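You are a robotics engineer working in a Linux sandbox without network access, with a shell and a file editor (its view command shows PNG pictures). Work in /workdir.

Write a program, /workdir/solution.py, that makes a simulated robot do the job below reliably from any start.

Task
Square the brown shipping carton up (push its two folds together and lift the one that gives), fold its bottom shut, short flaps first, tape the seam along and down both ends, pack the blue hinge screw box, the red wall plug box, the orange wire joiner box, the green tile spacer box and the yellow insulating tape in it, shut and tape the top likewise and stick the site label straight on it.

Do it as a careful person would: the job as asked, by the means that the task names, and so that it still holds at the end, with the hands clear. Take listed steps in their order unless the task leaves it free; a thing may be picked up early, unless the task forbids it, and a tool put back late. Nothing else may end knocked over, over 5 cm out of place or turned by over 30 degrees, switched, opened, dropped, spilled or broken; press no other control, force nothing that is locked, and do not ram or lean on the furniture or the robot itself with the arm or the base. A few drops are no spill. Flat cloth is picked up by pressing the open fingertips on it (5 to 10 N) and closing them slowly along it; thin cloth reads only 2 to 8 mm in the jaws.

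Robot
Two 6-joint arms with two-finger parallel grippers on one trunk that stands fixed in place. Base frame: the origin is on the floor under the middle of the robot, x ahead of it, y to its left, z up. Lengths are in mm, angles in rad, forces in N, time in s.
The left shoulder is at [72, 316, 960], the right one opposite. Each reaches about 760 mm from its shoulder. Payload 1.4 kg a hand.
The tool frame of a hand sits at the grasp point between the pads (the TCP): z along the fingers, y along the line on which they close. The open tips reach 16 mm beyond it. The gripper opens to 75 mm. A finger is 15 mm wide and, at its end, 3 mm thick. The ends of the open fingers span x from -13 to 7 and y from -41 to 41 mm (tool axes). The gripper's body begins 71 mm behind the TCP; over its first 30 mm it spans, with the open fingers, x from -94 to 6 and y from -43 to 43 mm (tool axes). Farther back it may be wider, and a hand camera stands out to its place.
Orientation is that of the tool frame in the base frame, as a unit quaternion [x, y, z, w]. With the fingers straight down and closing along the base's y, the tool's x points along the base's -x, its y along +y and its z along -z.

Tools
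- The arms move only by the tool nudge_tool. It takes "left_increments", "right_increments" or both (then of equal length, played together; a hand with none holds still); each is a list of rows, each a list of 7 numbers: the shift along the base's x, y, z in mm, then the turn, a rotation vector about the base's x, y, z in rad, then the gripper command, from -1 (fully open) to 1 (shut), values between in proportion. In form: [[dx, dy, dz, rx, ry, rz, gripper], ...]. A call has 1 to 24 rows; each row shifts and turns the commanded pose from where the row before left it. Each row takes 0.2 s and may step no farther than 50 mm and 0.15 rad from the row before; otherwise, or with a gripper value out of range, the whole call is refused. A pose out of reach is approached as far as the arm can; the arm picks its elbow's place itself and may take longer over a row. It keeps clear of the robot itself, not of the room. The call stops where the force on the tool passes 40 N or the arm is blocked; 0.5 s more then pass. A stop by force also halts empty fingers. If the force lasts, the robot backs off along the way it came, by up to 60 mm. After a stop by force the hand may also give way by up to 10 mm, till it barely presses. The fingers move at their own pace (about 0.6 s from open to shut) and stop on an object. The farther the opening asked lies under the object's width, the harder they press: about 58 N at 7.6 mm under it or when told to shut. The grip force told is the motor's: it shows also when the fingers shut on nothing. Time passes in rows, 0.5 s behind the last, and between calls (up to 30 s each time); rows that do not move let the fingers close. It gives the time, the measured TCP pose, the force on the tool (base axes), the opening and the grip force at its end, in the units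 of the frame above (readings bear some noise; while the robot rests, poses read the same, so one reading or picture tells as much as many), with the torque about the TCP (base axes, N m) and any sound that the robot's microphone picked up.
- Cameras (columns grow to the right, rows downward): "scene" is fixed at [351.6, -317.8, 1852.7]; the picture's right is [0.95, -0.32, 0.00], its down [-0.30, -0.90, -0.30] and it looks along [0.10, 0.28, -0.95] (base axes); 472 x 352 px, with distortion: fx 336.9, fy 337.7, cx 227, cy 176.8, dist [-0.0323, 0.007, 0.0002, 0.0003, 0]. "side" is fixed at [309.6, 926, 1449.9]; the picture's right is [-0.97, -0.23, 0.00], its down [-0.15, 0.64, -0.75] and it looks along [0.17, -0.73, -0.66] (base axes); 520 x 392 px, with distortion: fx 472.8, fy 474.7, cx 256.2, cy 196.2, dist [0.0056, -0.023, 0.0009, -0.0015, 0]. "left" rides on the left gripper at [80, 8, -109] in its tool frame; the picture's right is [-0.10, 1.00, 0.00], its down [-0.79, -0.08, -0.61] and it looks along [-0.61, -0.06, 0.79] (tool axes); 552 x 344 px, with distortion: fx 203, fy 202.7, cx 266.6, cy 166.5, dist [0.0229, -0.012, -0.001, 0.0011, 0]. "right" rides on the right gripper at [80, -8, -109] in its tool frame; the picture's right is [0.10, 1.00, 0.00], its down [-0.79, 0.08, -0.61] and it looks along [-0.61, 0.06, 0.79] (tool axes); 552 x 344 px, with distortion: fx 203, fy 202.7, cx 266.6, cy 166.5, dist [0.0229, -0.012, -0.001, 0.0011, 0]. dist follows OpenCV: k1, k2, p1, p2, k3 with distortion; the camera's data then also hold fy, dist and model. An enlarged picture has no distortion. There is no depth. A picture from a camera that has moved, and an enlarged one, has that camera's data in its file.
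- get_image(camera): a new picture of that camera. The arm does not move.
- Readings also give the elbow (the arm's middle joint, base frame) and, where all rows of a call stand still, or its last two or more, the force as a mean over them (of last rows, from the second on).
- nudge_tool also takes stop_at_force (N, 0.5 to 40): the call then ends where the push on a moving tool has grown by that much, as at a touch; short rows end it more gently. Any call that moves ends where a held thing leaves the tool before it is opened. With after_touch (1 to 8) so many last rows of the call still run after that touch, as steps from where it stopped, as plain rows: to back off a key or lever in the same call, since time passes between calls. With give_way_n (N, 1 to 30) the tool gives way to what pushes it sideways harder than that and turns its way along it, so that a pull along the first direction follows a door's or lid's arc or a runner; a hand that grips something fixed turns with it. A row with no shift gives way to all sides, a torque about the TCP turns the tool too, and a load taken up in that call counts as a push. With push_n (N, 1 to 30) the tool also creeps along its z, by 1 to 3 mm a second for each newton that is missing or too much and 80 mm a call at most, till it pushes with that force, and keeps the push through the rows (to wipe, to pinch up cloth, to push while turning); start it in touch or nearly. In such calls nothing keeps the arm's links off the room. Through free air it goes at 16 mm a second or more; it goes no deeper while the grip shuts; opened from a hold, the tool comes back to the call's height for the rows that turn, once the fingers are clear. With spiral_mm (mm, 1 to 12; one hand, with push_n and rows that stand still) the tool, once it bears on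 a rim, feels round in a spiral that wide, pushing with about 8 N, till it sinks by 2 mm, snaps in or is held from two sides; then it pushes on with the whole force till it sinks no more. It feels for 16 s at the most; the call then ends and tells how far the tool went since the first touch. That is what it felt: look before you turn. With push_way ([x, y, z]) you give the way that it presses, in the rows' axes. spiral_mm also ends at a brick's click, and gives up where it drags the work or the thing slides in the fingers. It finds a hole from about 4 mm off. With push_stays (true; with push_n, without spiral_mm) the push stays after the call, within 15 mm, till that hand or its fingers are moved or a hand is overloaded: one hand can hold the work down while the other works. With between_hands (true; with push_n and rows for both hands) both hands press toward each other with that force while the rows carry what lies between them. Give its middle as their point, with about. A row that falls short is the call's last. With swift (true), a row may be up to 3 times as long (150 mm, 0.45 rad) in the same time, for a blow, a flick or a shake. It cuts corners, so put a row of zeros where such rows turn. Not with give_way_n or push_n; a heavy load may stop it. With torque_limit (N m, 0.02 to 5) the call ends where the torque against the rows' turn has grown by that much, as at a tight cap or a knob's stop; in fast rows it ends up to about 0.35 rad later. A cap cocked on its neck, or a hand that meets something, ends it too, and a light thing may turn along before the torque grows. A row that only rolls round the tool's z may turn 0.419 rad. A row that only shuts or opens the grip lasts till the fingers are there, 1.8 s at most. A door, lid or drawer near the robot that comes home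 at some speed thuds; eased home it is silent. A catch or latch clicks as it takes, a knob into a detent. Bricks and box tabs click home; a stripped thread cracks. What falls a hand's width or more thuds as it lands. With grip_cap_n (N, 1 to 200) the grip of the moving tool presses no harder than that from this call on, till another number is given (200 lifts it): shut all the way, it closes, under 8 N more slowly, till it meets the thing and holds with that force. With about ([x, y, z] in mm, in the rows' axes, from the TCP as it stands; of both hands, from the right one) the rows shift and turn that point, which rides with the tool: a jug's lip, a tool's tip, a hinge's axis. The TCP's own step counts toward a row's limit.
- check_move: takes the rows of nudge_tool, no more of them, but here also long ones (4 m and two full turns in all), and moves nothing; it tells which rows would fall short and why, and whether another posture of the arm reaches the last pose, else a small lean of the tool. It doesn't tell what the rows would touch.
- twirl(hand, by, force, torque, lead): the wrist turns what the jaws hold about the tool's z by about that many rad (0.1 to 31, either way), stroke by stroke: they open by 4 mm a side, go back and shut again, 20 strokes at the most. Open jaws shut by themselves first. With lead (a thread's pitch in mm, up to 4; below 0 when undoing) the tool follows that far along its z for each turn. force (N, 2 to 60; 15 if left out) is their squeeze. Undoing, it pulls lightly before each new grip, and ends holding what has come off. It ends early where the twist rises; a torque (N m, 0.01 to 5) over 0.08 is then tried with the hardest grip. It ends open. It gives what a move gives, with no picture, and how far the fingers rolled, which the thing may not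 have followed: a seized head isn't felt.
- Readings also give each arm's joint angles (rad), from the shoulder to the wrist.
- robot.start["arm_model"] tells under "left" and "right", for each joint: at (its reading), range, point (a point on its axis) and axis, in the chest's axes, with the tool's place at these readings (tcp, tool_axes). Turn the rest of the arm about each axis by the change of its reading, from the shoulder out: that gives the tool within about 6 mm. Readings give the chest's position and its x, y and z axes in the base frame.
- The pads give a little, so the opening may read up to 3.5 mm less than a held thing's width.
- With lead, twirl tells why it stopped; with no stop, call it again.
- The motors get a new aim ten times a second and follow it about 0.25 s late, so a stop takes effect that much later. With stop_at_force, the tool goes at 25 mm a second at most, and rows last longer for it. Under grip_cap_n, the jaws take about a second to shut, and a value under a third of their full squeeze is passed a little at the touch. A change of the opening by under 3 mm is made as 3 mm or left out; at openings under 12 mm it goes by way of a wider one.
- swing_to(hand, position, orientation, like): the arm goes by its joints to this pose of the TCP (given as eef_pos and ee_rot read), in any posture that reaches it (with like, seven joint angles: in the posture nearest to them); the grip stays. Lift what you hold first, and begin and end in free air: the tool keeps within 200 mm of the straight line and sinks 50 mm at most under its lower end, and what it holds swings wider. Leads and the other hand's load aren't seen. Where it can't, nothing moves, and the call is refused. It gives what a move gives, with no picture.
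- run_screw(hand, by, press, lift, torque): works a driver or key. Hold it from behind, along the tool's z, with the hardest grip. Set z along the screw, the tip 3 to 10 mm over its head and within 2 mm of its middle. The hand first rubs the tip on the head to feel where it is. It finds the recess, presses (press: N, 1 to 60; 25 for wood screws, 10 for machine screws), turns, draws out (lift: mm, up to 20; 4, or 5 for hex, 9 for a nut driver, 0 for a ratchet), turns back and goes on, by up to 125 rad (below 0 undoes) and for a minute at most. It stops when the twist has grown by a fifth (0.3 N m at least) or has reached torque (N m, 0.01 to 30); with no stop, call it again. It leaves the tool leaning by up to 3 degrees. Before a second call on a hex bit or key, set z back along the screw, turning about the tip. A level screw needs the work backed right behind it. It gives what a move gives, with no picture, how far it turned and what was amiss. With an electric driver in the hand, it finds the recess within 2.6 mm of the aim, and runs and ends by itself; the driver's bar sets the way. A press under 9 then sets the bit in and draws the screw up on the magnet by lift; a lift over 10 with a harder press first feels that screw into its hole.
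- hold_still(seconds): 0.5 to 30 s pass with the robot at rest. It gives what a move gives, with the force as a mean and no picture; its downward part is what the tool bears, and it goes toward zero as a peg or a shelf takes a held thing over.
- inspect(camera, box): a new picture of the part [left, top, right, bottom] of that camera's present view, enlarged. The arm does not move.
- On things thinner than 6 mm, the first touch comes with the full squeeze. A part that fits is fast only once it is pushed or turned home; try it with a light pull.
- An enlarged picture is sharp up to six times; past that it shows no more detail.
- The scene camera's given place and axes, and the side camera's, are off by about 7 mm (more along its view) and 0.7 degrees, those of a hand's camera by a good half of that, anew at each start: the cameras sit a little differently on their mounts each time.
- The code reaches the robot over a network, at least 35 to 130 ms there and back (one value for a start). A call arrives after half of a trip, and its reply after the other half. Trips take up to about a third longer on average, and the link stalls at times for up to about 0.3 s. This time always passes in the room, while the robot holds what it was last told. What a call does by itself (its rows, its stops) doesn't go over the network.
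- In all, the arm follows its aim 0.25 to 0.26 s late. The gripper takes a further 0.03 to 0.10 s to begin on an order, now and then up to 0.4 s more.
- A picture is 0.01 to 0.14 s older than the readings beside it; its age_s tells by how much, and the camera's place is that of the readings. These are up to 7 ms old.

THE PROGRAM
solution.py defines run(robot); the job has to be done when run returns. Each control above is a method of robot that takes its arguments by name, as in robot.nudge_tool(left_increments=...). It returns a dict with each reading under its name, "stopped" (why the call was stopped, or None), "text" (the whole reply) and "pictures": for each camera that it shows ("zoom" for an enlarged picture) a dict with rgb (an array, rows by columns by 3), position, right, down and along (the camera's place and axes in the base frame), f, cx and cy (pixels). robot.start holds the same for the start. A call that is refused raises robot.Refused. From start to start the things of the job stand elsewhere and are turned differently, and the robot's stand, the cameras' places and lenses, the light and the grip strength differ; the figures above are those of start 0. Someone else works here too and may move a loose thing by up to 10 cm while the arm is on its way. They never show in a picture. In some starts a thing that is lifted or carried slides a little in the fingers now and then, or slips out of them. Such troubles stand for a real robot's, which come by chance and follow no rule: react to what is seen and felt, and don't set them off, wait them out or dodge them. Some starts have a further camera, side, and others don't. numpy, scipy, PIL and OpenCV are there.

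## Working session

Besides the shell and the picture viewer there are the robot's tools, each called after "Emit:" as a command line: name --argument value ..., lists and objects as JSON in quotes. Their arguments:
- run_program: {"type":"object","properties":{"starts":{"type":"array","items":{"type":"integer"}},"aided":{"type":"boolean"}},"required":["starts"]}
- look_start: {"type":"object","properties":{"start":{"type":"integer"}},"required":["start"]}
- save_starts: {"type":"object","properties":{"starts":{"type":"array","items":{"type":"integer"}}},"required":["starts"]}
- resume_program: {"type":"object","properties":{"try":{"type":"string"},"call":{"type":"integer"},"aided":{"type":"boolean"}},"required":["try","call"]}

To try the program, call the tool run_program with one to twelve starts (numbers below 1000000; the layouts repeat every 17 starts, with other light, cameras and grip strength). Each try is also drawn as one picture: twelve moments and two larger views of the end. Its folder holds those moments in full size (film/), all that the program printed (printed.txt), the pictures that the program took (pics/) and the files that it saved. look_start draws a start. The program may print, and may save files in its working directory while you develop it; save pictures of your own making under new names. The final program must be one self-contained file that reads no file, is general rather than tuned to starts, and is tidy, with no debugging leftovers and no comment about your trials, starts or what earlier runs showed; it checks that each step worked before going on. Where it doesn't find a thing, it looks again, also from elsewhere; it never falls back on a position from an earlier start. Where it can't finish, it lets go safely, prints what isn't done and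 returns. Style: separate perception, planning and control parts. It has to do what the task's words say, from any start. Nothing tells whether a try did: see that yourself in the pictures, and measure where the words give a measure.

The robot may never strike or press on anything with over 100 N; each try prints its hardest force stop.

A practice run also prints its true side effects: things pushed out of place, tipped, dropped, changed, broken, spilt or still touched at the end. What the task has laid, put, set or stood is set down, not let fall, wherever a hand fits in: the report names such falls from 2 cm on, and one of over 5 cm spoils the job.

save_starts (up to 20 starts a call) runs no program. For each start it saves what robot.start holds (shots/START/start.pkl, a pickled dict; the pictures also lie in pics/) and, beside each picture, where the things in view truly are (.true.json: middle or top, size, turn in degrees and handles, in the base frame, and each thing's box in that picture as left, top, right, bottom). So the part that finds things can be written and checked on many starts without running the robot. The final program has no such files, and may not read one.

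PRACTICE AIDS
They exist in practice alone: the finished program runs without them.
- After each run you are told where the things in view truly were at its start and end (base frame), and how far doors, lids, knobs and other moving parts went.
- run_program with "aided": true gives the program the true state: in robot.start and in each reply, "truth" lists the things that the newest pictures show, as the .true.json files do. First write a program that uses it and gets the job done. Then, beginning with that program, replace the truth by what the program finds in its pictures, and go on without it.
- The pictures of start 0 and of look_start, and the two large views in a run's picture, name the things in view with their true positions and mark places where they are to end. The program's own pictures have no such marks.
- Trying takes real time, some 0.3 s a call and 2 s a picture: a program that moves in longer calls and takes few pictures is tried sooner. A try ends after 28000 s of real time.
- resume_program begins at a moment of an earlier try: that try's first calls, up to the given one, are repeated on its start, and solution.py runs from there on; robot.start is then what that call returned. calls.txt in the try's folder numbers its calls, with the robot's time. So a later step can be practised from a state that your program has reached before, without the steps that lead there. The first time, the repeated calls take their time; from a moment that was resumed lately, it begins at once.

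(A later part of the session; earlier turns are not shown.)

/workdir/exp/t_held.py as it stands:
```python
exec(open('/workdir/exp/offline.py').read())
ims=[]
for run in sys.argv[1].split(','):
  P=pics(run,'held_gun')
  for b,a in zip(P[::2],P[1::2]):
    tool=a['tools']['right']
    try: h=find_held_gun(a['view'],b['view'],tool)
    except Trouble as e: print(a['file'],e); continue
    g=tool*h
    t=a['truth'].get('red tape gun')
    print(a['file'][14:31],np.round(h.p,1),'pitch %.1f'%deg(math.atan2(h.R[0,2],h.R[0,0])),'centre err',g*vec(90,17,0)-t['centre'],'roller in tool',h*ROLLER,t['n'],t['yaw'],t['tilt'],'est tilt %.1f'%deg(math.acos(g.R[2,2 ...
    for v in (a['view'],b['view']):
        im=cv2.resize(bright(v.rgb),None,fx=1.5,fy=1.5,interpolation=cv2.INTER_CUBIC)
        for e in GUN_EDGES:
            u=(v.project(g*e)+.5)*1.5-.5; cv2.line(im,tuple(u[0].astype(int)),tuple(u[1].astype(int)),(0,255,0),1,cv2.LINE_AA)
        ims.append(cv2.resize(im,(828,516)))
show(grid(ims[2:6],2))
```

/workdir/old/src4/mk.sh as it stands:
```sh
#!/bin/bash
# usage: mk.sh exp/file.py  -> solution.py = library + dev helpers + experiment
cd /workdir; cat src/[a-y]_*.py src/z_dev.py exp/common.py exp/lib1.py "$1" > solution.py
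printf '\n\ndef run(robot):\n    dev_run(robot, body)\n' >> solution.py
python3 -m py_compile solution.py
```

```bash
cd /workdir; ./lg 069_4 1 1 | cut -c1-190 | grep -v "carton:4"; ./lg 069_5 1 1 | cut -c1-190 | grep -v "carton:4"; ./lg 069_2 1 2 | cut -c1-330 | head -32
```

```text
##### 069_start4
== 1 sliding the flat carton within reach (resume at 42, t=72)
#43 slide_flat_carton:3 L(83 529 1005) e(-7 22 -6) F(0 1 0) w0.0 R(77 -507 1013) e(-13 0 2) F(0 -1 0) w0.0
#44 slide_flat_carton:5 L(496 156 777) e(-3 0 2) F(-2 0 0) w0.0
#45 slide_flat_carton:5 R(533 -99 790) e(6 -27 12) F(-4 -2 0) w0.0
#46 slide_flat_carton:5 R(526 -74 781) e(-1 -2 3) F(2 0 0) w0.0
#47 slide_flat_carton:7 L(491 159 753) e(-8 3 3) F(-2 1 10) w0.0 R(519 -78 757) e(-9 -5 4) F(0 -1 9) w0.0
#48 slide_flat_carton:9 L(491 169 754) e(-3 -4 4) F(1 -4 9) w0.0 R(519 -67 757) e(-7 -12 4) F(-2 -4 8) w0.0 | L(500 114) y7.0 s-88 (0 0 0 0)
#49 slide_flat_carton:10 L(491 170 777) e(-3 -3 -3) F(2 0 -2) w0.0 R(526 -60 777) e(0 -5 -6) F(-1 -2 0) w0.0 | L(500 114) y8.0 s-88 (0 0 0 0)
   SEEN L(505 114) y7.4 s-88 (0 0 0 0)  TRUE L(500 114) y8.0 s-88 (0 0 0 0) fits (1.17 1.17 1.17 1.17) 4 1.17
== 1 sliding the flat carton within reach (resume at 51, t=106)
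#53 slide_flat_carton:5 L(500 164 782) e(2 0 7) F(1 0 0) w0.0
#54 slide_flat_carton:5 R(527 -68 779) e(-1 -4 1) F(-6 -2 0) w0.0
#55 slide_flat_carton:7 L(490 165 753) e(-8 2 3) F(-3 0 10) w0.0 R(522 -71 757) e(-7 -6 4) F(0 1 11) w0.0 | L(500 114) y7.0 s-88 (0 0 0 0)
#56 slide_flat_carton:9 L(490 168 753) e(-4 -4 3) F(0 -4 9) w0.0 R(519 -66 757) e(-7 -11 4) F(-2 -7 10) w0.0
#57 slide_flat_carton:10 L(492 170 778) e(-2 -2 -2) F(0 0 -1) w0.0 R(524 -59 774) e(-2 -4 -9) F(-1 -1 -1) w0.0 | L(500 114) y8.0 s-88 (0 0 0 0)
   SEEN L(505 114) y7.6 s-88 (0 0 0 0)  TRUE L(500 114) y8.0 s-88 (0 0 0 0) fits (1.17 1.18) 2 1.18
== 1 sliding the flat carton within reach (resume at 59, t=129)
#61 slide_flat_carton:5 L(496 163 776) e(-2 0 1) F(0 -1 0) w0.0
#62 slide_flat_carton:5 R(528 -69 780) e(-1 -4 2) F(2 2 -1) w0.0
#63 slide_flat_carton:7 L(489 164 753) e(-9 1 3) F(-2 0 9) w0.0 R(521 -71 757) e(-8 -6 4) F(-1 0 11) w0.0
#64 slide_flat_carton:9 L(489 168 753) e(-5 -5 3) F(2 -4 10) w0.0 R(519 -66 757) e(-7 -11 4) F(-3 -5 9) w0.0
#65 slide_flat_carton:10 L(491 171 775) e(-3 -1 -5) F(-2 1 0) w0.0 R(526 -59 777) e(0 -3 -6) F(-4 -2 0) w0.0
   SEEN L(506 114) y7.5 s-88 (0 0 0 0)  TRUE L(500 114) y8.0 s-88 (0 0 0 0) fits (1.16 1.16) 2 1.16
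GAVE UP sliding the flat carton within reach did not work
##### 069_start5
== 1 sliding the flat carton within reach (resume at 41, t=72)
#42 slide_flat_carton:3 L(88 504 1009) e(-2 -2 -2) F(1 -1 -1) w0.0 R(74 -512 1009) e(-16 -5 -3) F(0 0 0) w0.0
#43 slide_flat_carton:5 L(372 49 777) e(-2 1 2) F(2 0 0) w0.0
#44 slide_flat_carton:5 R(377 -183 781) e(3 -1 3) F(1 1 0) w0.0
#45 slide_flat_carton:7 L(364 56 751) e(-10 8 1) F(0 0 9) w0.0 R(365 -186 756) e(-9 -4 3) F(-2 -1 11) w0.0
#46 slide_flat_carton:9 L(516 55 751) e(1 8 1) F(-5 3 6) w0.0 R(523 -186 757) e(8 -3 4) F(-5 -1 6) w0.0
#47 slide_flat_carton:10 L(514 51 774) e(-1 4 -6) F(3 -1 -2) w0.0 R(514 -183 778) e(-1 0 -5) F(-1 0 -2) w0.0
   SEEN L(526 -4) y-1.1 s-88 (0 0 0 0)  TRUE L(523 -3) y-1.0 s-88 (0 0 0 0) fits (1.25 1.25 1.21 0.81) 4 1.25
== 1 sliding the flat carton within reach (resume at 49, t=107)
#51 slide_flat_carton:5 L(526 47 780) e(-1 1 5) F(-5 3 0) w0.0 | L(523 -3) y-1.0 s-88 (0 0 0 0)
#52 slide_flat_carton:5 R(522 -187 777) e(-1 -4 -1) F(0 0 0) w0.0
#53 slide_flat_carton:7 L(518 51 751) e(-9 5 1) F(0 0 9) w0.0 R(515 -187 756) e(-8 -3 3) F(-5 -1 9) w0.0
#54 slide_flat_carton:9 L(513 49 750) e(-2 2 0) F(2 1 8) w0.0 R(513 -187 756) e(-2 -4 3) F(3 -1 10) w0.0
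#55 slide_flat_carton:10 L(513 48 774) e(-2 1 -6) F(0 0 0) w0.0 R(514 -185 778) e(-1 -2 -5) F(-1 0 0) w0.0
   SEEN L(526 -4) y-1.1 s-88 (0 0 0 0)  TRUE L(523 -3) y-1.0 s-88 (0 0 0 0) fits (1.19 1.19) 2 1.19
== 1 sliding the flat carton within reach (resume at 57, t=130)
#59 slide_flat_carton:5 L(526 46 778) e(-1 0 3) F(0 -1 -1) w0.0
#60 slide_flat_carton:5 R(523 -184 784) e(1 0 6) F(-2 0 0) w0.0
#61 slide_flat_carton:7 L(517 49 750) e(-10 4 0) F(0 0 11) w0.0 R(512 -187 756) e(-11 -3 3) F(-4 1 10) w0.0
#62 slide_flat_carton:9 L(514 47 751) e(-1 0 1) F(4 -1 8) w0.0 R(510 -185 757) e(-5 -2 4) F(4 -1 10) w0.0
#63 slide_flat_carton:10 L(513 47 774) e(-2 0 -6) F(-1 1 -1) w0.0 R(514 -185 778) e(-1 -2 -5) F(1 -1 -1) w0.0
   SEEN L(526 -4) y-1.2 s-88 (0 0 0 0)  TRUE L(523 -3) y-1.0 s-88 (0 0 0 0) fits (1.19 1.19) 2 1.19
GAVE UP sliding the flat carton within reach did not work
##### 069_start2
== 1 sliding the flat carton within reach (resume at 41, t=70)
#42 slide_flat_carton:3 L(93 496 1018) e(3 -11 7) F(0 0 -1) w0.0 R(92 -485 1013) e(2 21 1) F(0 0 0) w0.0
#43 slide_flat_carton:5 L(480 81 786) e(8 25 11) F(-2 2 0) w0.0
#44 slide_flat_carton:5 L(471 58 776) e(-1 1 1) F(1 0 0) w0.0
#45 slide_flat_carton:5 R(431 -170 782) e(2 -1 4) F(1 0 -1) w0.0
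#46 slide_flat_carton:7 L(462 63 752) e(-9 6 2) F(0 0 10) w0.0 R(417 -174 755) e(-12 -4 2) F(-2 -1 10) w0.0
#47 slide_flat_carton:9 L(451 86 753) e(-8 -3 3) F(1 -4 9) w0.0 R(442 -154 755) e(-17 -13 2) F(-4 -4 9) w0.0 | L(462 29) y-2.0 s-88 (0 0 0 0)
#48 slide_flat_carton:10 L(456 88 777) e(-3 -1 -3) F(0 0 0) w0.0 R(458 -143 781) e(-1 -2 -2) F(0 0 -1) w0.0
#49 carton:4 R(285 -498 1056) e(1 1 -3) F(-2 1 -1) w0.0
#50 carton:4 L(290 505 1064) e(2 0 -3) F(0 0 0) w0.0
   SEEN L(461 29) y-2.4 s-88 (0 0 0 0)  TRUE L(462 29) y-2.0 s-88 (0 0 0 0) fits (1.13 1.13 1.03 1.03) 4 1.13
== 2 squaring the carton up (resume at 50, t=105)
#52 square_up:7 R(424 -192 778) e(3 -3 3) F(1 1 0) w0.0
#53 square_up:8 L(311 10 767) e(2 -1 2) F(0 0 -1) w0.0
#54 square_up:9 R(415 -194 751) e(-6 -5 -2) F(0 0 5) w0.0 | L(462 29) y-2.0 s-88 (0 0 0 0) tilt2
#55 pin_lower_layer:4 L(310 12 747) e(-2 2 7) F(0 0 0) w0.0 left hand out of reach, approached as far as the arm can: row 6 (row 6: the arm would meet the robot's body; short by 5.0 mm and 0.0 rad)
   !! step failed: the move was stopped: out of reach
#57 wait:1
#58 recover:6 R(283 -496 1057) e(0 3 -1) F(0 0 -1) w0.0 | L(462 29) y-2.0 s-88 (0 0 0 0)
#59 recover:6 L(288 505 1063) e(0 0 -4) F(0 0 -1) w0.0 | L(467 29) y-3.0 s-88 (0 0 0 0)
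   SEEN L(466 29) y-3.6 s-88 (0 0 0 0)  TRUE L(467 29) y-3.0 s-88 (0 0 0 0) fits (0.67 0.55 1.00 1.07) 4 1.07
== 2 squaring the carton up (resume at 59, t=127)
#61 square_up:7 R(423 -189 778) e(1 -1 3) F(-2 0 1) w0.0
#62 square_up:8 L(315 13 765) e(1 0 0) F(0 0 2) w0.0 | L(467 29) y-3.0 s-88 (0 0 0 0)
#63 square_up:9 R(414 -193 751) e(-8 -4 -2) F(0 0 6) w0.0 | L(467 29) y-3.0 s-88 (0 0 0 0) tilt2
#64 pin_lower_layer:4 L(314 14 744) e(-3 1 4) F(-1 1 2) w0.0 left hand out of reach, approached as far as the arm can: row 7 (row 7: the arm would meet the robot's body; short by 5.0 mm and 0.0 rad)
   !! step failed: the move was stopped: out of reach
#66 wait:1
#67 recover:6 R(283 -497 1055) e(0 1 -4) F(0 0 -1) w0.0 | L(467 29) y-3.0 s-88 (0 0 0 0)
#68 recover:6 L(288 505 1062) e(-1 0 -5) F(0 0 -2) w0.0 | L(535 59) y-19.0 s-88 (0 0 0 0) tilt7
   SEEN L(534 60) y-19.4 s-88 (0 0 0 0)  TRUE L(535 59) y-19.0 s-88 (0 0 0 0) fits (0.46 0.44 0.74 0.73) 17 1.17
```

```bash
cd /workdir; ./lg 069_3 10 10 | cut -c1-190 | grep -v "carton:4\|sight_gun\|recover" | head -75; python3 exp/t_roller.py 069_start3 'half:1[0145]' | cut -c1-130
```

```text
##### 069_start3
== 10 taping the bottom (resume at 130, t=324)
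#135 grip_gun:2 R(420 -421 872) e(-2 -1 2) F(0 -1 0) w44.9
#136 grip_gun:3 R(418 -423 793) e(1 1 5) F(-3 0 1) w44.9
#137 grip_gun:4 R(418 -425 789) e(2 -1 5) F(2 0 0) w44.9
#138 grip_gun:4 R(416 -424 786) e(1 0 4) F(0 0 1) w44.9
#139 grip_gun:4 R(416 -424 786) e(0 0 2) F(0 1 1) w44.9
#140 grip_gun:5 R(418 -424 751) e(2 -1 5) F(0 0 2) w44.9
#141 grip_gun:8 R(416 -424 749) e(0 -1 2) F(0 0 0) w22.1
#142 take_gun:5 R(447 -414 984) e(-111 -21 -98) F(4 -1 -2) w22.0
#143 take_gun:5 R(551 -396 1042) e(-7 -3 -39) F(0 0 -3) w22.0
#144 take_gun:6 R(551 -395 1043) e(-7 -2 -39) F(0 0 -4) w21.8
   SEEN S(439 -14) y-0.2 s-1 (46 54 90 87)  TRUE S(436 -16) y0.0 s-2 (48 53 89 89) fits (1.16) 1 1.16
#150 tape_right_half:4 L(288 511 1063) e(-1 -2 -1) F(0 0 0) w59.5
#151 tape_right_half:5 L(484 63 1049) e(-2 -1 4) F(1 -1 1) w59.5
#152 tape_right_half:7 L(482 67 951) e(-4 3 -9) F(-3 1 15) w58.2 | S(443 -16) y0.0 s-2 (88 90 90 89)
#153 tape_right_half:9 R(442 -165 1154) e(-1 -4 -1) F(1 0 -3) w21.8
#154 tape_right_half:10 R(441 -164 1130) e(-2 -3 -2) F(-1 0 1) w21.8 | S(443 -16) y0.0 s-2 (90 90 90 89)
#155 tape_right_half:11 R(440 -313 1109) e(-3 2 -6) F(0 2 1) w21.8
#156 tape_right_half:12 R(442 -376 1050) e(0 -2 2) F(0 0 -3) w21.8 | S(443 -16) y0.0 s-2 (88 90 90 89)
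#157 tape_right_half:13 R(439 -365 1051) e(-3 3 3) F(-1 -6 -3) w21.8 | S(443 -14) y0.0 s-2 (88 90 90 89)
#158 tape_right_half:14 R(440 -365 1018) e(-2 3 5) F(-1 -6 -3) w21.8
#159 tape_right_half:15 R(442 -328 1241) e(-1 -2 3) F(-1 1 -6) w21.8 | S(443 -15) y0.0 s-2 (88 90 90 89)
#160 tape_right_half:16 L(484 63 1016) e(-2 -1 -4) F(0 1 -1) w59.5 | S(438 -16) y0.0 s-2 (52 53 89 89)
#161 rest_gun:1 R(487 -401 1112) e(1 -1 1) F(1 -1 -3) w21.8
   SEEN S(441 -14) y-0.5 s-1 (50 54 90 89)  TRUE S(438 -16) y0.0 s-2 (52 53 89 89) fits (1.05 1.18) 2 1.18
   !! TROUBLE at tape_left_half:3 the tape does not hold the flaps down
#166 wait:1
#170 put_gun_back:5 R(609 -393 1059) e(-4 -5 -1) F(0 0 -4) w21.8
#171 put_gun_back:7 R(610 -391 998) e(-3 -3 -2) F(0 0 -2) w21.8
#172 put_gun_back:8 R(610 -390 998) e(-2 -2 -2) F(1 0 -2) w22.0
#173 put_gun_back:9 R(419 -433 793) e(6 -8 30) F(-2 0 -1) w22.7
#174 put_gun_back:9 R(413 -432 765) e(0 -8 2) F(-2 0 -1) w22.5
#175 put_gun_back:15 R(412 -429 765) e(0 -4 2) F(-1 -1 0) w43.5
#176 put_gun_back:16 R(410 -427 854) e(-3 -2 1) F(-3 1 0) w43.5
#182 grip_gun:2 R(439 -437 874) e(0 -1 4) F(-1 1 0) w43.5
#183 grip_gun:3 R(440 -437 795) e(0 -1 7) F(2 -1 1) w43.5
#184 grip_gun:4 R(440 -437 788) e(1 -2 7) F(0 0 1) w43.5
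#185 grip_gun:5 R(439 -436 751) e(0 -2 7) F(-1 0 1) w43.5
#186 grip_gun:8 R(438 -436 749) e(-1 -2 6) F(0 0 1) w21.8
#187 put_gun_back:14 R(416 -431 753) e(-1 -7 3) F(1 -1 -1) w21.8
#188 put_gun_back:15 R(415 -430 754) e(-1 -6 4) F(0 -1 0) w43.8
#189 put_gun_back:16 R(413 -428 840) e(-3 -4 0) F(-1 1 0) w43.8
   !! step failed: the tape does not hold the flaps down
#194 wait:1
   SEEN S(441 -14) y-0.5 s-1 (50 54 90 87)  TRUE S(438 -16) y0.0 s-2 (52 53 89 89) fits (1.18) 1 1.18
== 10 taping the bottom (resume at 196, t=434)
#200 grip_gun:2 R(416 -434 873) e(-2 -2 3) F(-1 0 -2) w43.8
#201 grip_gun:3 R(418 -436 795) e(1 -2 7) F(0 0 1) w43.8
#202 grip_gun:4 R(417 -433 788) e(0 -2 7) F(1 1 1) w43.8
#203 grip_gun:5 R(418 -434 750) e(2 -2 7) F(2 -1 0) w43.8
#204 grip_gun:8 R(416 -433 748) e(0 -2 5) F(0 0 0) w22.0
#205 take_gun:5 R(446 -424 985) e(-112 -20 -97) F(3 -1 -2) w22.0
#206 take_gun:5 R(552 -407 1045) e(-6 -3 -37) F(0 -1 -3) w22.0
#207 take_gun:6 R(552 -406 1044) e(-6 -1 -37) F(0 -1 -3) w21.8
   SEEN S(441 -14) y-0.6 s-1 (51 54 90 87)  TRUE S(438 -16) y0.0 s-2 (52 53 89 89) fits (1.18) 1 1.18
#213 tape_right_half:4 L(287 511 1063) e(-1 -3 -1) F(1 -1 0) w59.8
#214 tape_right_half:5 L(485 68 1046) e(0 0 2) F(1 -1 2) w59.8
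#215 tape_right_half:7 L(482 71 951) e(-4 3 -9) F(0 -1 13) w58.7 | S(442 -16) y-1.0 s-2 (88 90 90 89)
#216 tape_right_half:9 R(442 -159 1152) e(2 -4 -2) F(2 1 -2) w21.8
#217 tape_right_half:10 R(438 -158 1129) e(-2 -3 -1) F(0 0 4) w21.8 | S(442 -16) y-1.0 s-2 (90 90 90 89) heard: rip
#218 tape_right_half:11 R(436 -307 1109) e(-2 2 -6) F(-1 0 1) w21.8 heard: rip, rip, rip
#219 tape_right_half:12 R(437 -369 1049) e(0 -1 2) F(0 0 -2) w21.8 | S(443 -16) y-1.0 s-2 (90 90 90 89)
#220 tape_right_half:13 R(436 -362 1050) e(-1 0 3) F(-2 -5 -3) w21.8 | S(444 -14) y-1.0 s-2 (90 90 90 89) heard: rip
#221 tape_right_half:14 R(438 -362 1017) e(0 0 5) F(0 -6 -3) w21.8 heard: rip
#222 tape_right_half:15 R(437 -324 1236) e(-1 -3 0) F(-1 0 -7) w21.8 | S(443 -16) y-1.0 s-2 (90 90 90 89) heard: snap
#223 tape_right_half:16 L(484 65 1016) e(-2 -2 -4) F(1 -1 -1) w59.8 | S(439 -13) y0.0 s-2 (90 90 90 89)
#224 rest_gun:1 R(485 -402 1112) e(-1 -2 1) F(0 -1 -3) w21.8
   SEEN S(442 -13) y-0.9 s-1 (90 90 90 90)  TRUE S(439 -13) y0.0 s-2 (90 90 90 90) fits (1.23 1.01) 2 1.23
#229 tape_left_half:5 L(384 -12 992) e(1 0 2) F(0 2 1) w59.8 | S(439 -13) y0.0 s-2 (90 90 90 90)
#230 tape_left_half:6 L(380 1 947) e(-3 13 -13) F(-3 4 19) w58.1 | S(449 -13) y0.0 s-2 (90 90 90 90)
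#231 tape_left_half:8 R(429 166 1140) e(0 -5 1) F(0 1 -3) w21.8
#232 tape_left_half:9 L(381 5 946) e(-2 17 -14) F(-1 -1 18) w58.2
#233 tape_left_half:10 R(430 138 1135) e(1 -9 -2) F(0 6 -4) w22.0
#234 tape_left_half:11 R(430 137 1167) e(1 -10 -2) F(-2 1 -7) w22.0
/workdir/runs/069_start3
154 tape_right_half:10 est roller [-9.4 22.   5.9] centre err [ 4.3 -0.1 -4.9] F [-1.  0.  1.] []
155 tape_right_half:11 est roller [ -13.4 -106.     6. ] centre err [ 3.2 -0.3 -4.8] F [0. 2. 1.] []
158 tape_right_half:14 est roller [ -12.1 -130.1  -46.5] centre err [ 0.3  5.8 -0.8] F [-1. -6. -3.] []
159 tape_right_half:15 est roller [  -5.7 -212.8   73.6] centre err [ 2.2  3.8 -1.2] F [-1.  1. -6.] []
217 tape_right_half:10 est roller [-8.4 26.4  6.8] centre err [-3.9 -1.4 -4. ] F [ 0. -0.  4.] ['heard: rip']
218 tape_right_half:11 est roller [ -10.7 -101.6    6.5] centre err [-4.7 -0.7 -4.3] F [-1.  0.  1.] ['heard: rip, rip, rip']
221 tape_right_half:14 est roller [  -8.  -129.7  -47.1] centre err [-7.5  5.8 -1.2] F [ 0. -6. -3.] ['heard: rip']
222 tape_right_half:15 est roller [  -3.7 -209.2   70.2] centre err [-5.6  3.1 -0.5] F [-1. -0. -7.] ['heard: snap']
233 tape_left_half:10 est roller [ -7.2 119.5 -48.9] centre err [ 10.9 -12.1   2.9] F [-0.  6. -4.] []
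234 tape_left_half:11 est roller [ -8.6 118.8 -16.7] centre err [ 10.3 -12.9   2.2] F [-2.  1. -7.] []
237 tape_left_half:14 est roller [-12.8 106.3  12.3] centre err [ 6.7 -5.3  0.6] F [-0.  0.  6.] []
238 tape_left_half:15 est roller [-14.6  25.2  11. ] centre err [ 5.2 -5.6 -1. ] F [1. 2. 3.] []
```

```bash
cd /workdir; python3 exp/t_held.py 069 | cut -c1-140
```

```text
069_start1/p0144_ [13.8 -0.  20.3] pitch -18.6 centre err [-10.5  -3.1   5. ] roller in tool [232.7 -34.   94. ] 144 9.0 80 est tilt 81.6
069_start1/p0147_ [13.7  0.  20.5] pitch -18.8 centre err [-10.   -3.1   5.1] roller in tool [232.3 -34.   95.1] 147 9.0 80 est tilt 81.3
069_start1/p0163_ [14.5  0.  20.1] pitch -19.2 centre err [-11.2  -3.6   3.6] roller in tool [232.6 -34.   96.2] 163 -2.0 72 est tilt 72.9
069_start1/p0178_ [14.7  0.  20.2] pitch -19.2 centre err [-11.4  -4.1   4.1] roller in tool [232.9 -34.   96.2] 178 -1.0 72 est tilt 72.9
/workdir/runs/069_start1/p0367_held_gun_right.pkl the tape gun is not in the hand
069_start1/p0385_ [22. -0. 15.] pitch -8.7 centre err [-10.6  -3.6   3.7] roller in tool [250.4 -34.   49.8] 385 -88.0 86 est tilt 86.5
069_start1/p0388_ [21.8 -0.  15.5] pitch -9.1 centre err [-9.7 -4.3  3.9] roller in tool [249.9 -34.   51.9] 388 -88.0 86 est tilt 86.1
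069_start1/p0404_ [21.  0. 16.] pitch -8.0 centre err [-10.4  -3.1   5.1] roller in tool [249.8 -34.   48.1] 404 -4.0 83 est tilt 83.8
069_start1/p0419_ [21.6 -0.  16.7] pitch -9.9 centre err [-11.   -4.    3.5] roller in tool [249.2 -34.   56.4] 419 -1.0 81 est tilt 82.1
069_start2/p0182_ [17.9 -0.  18.7] pitch -20.5 centre err [-10.3   3.6   1. ] roller in tool [234.3 -34.   99.6] 182 -8.0 79 est tilt 80.2
069_start2/p0186_ [17.9 -0.  18.9] pitch -20.8 centre err [-9.7  2.5  0.4] roller in tool [233.8 -34.  100.9] 186 -8.0 79 est tilt 80.0
069_start2/p0202_ [17.7 -0.  19.3] pitch -21.2 centre err [-9.8  1.   0.4] roller in tool [233.  -34.  102.8] 202 -3.0 71 est tilt 71.9
069_start2/p0217_ [17.9 -0.  19.5] pitch -21.1 centre err [-10.3   0.5   0.6] roller in tool [233.4 -34.  102.7] 217 -2.0 71 est tilt 72.0
069_start2/p0413_ [15.2 -0.  19.7] pitch -21.7 centre err [-9.8  3.4  0.4] roller in tool [229.8 -34.  105.2] 413 -16.0 78 est tilt 79.3
069_start2/p0416_ [15.1 -0.  20.1] pitch -22.2 centre err [-8.6  3.1  0.7] roller in tool [228.9 -34.  107.5] 416 -16.0 78 est tilt 78.8
069_start2/p0432_ [18.3 -0.  21.5] pitch -21.2 centre err [-9.7  2.2 -0.2] roller in tool [233.7 -34.  105.1] 432 -5.0 70 est tilt 71.4
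069_start2/p0440_ [18.6  0.  21.1] pitch -21.0 centre err [-3.6  0.7  7.3] roller in tool [234.3 -34.  103.8] 440 180.0 96 est tilt 97.7
069_start3/p0146_ [22.1  0.  24.9] pitch -28.2 centre err [18.5  3.1  4.9] roller in tool [225.6 -34.  134.3] 146 29.0 80 est tilt 70.6
069_start3/p0149_ [23.6 -0.  20.8] pitch -20.3 centre err [2.2 0.7 0.7] roller in tool [240.3 -34.  100.8] 149 29.0 80 est tilt 78.6
069_start3/p0165_ [24.2  0.  19.2] pitch -17.3 centre err [-3.7 -1.  -2.3] roller in tool [244.8 -34.   87.8] 165 2.0 75 est tilt 75.7
069_start3/p0169_ [24.3 -0.  19. ] pitch -16.9 centre err [-4.6 -1.  -2.5] roller in tool [245.3 -34.   86.1] 169 2.0 75 est tilt 76.1
069_start3/p0209_ [21.2 -0.  20.8] pitch -17.3 centre err [-4.  -1.9 -0.3] roller in tool [241.8 -34.   89.4] 209 30.0 80 est tilt 81.4
069_start3/p0212_ [21.4 -0.  20.3] pitch -16.6 centre err [-5.5 -2.1 -0.5] roller in tool [242.7 -34.   86.4] 212 30.0 80 est tilt 82.0
069_start3/p0228_ [21.9 -0.  20.5] pitch -17.6 centre err [-4.6 -0.3 -1.7] roller in tool [242.1 -34.   90.3] 228 2.0 74 est tilt 75.3
069_start3/p0243_ [23.8  0.  27.1] pitch -25.4 centre err [18.9 -2.3  4.9] roller in tool [232.5 -34.  126.2] 243 4.0 77 est tilt 67.3
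069_start6/p0158_ [14.1 -0.  17.8] pitch -17.6 centre err [-1.   4.4  1.6] roller in tool [234.3 -34.   87.7] 158 8.0 82 est tilt 82.9
069_start6/p0161_ [14.1 -0.  17.9] pitch -17.6 centre err [-1.   4.4  1.6] roller in tool [234.2 -34.   87.7] 161 8.0 82 est tilt 82.9
069_start6/p0177_ [17.2 -0.  18.2] pitch -17.6 centre err [-0.8  4.1  1.8] roller in tool [237.3 -34.   88.1] 177 -1.0 74 est tilt 74.7
069_start6/p0192_ [17.5 -0.  18.4] pitch -17.6 centre err [-1.2  2.7 -0.4] roller in tool [237.7 -34.   88.1] 192 -1.0 74 est tilt 74.6
```

```bash
cd /workdir && wc -l src/* && cat mk.sh cfg.sh
```

```text
   157 src/a_geom.py
   112 src/b_robot.py
   108 src/c_things.py
   104 src/d_camera.py
    90 src/e_find.py
   173 src/f_edges.py
   108 src/g_calib.py
    60 src/h_eyes.py
   131 src/j_route.py
   320 src/k_poses.py
   118 src/m_arms.py
    86 src/n_work.py
   592 src/p_steps.py
    57 src/q_run.py
   184 src/z_dev.py
  2400 total
#!/bin/bash
# mk.sh            -> final solution.py ;  mk.sh dev [extra.py] -> with the development layer
cd /workdir; cat src/[a-y]_*.py > solution.py
if [ "$1" = dev ]; then cat src/z_dev.py $2 >> solution.py; fi
python3 -m py_compile solution.py
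#!/bin/bash
# cfg.sh 'python lines' : build the dev program with these settings
cd /workdir; echo -e "$1" > exp/cfg.py; ./mk.sh dev exp/cfg.py
```

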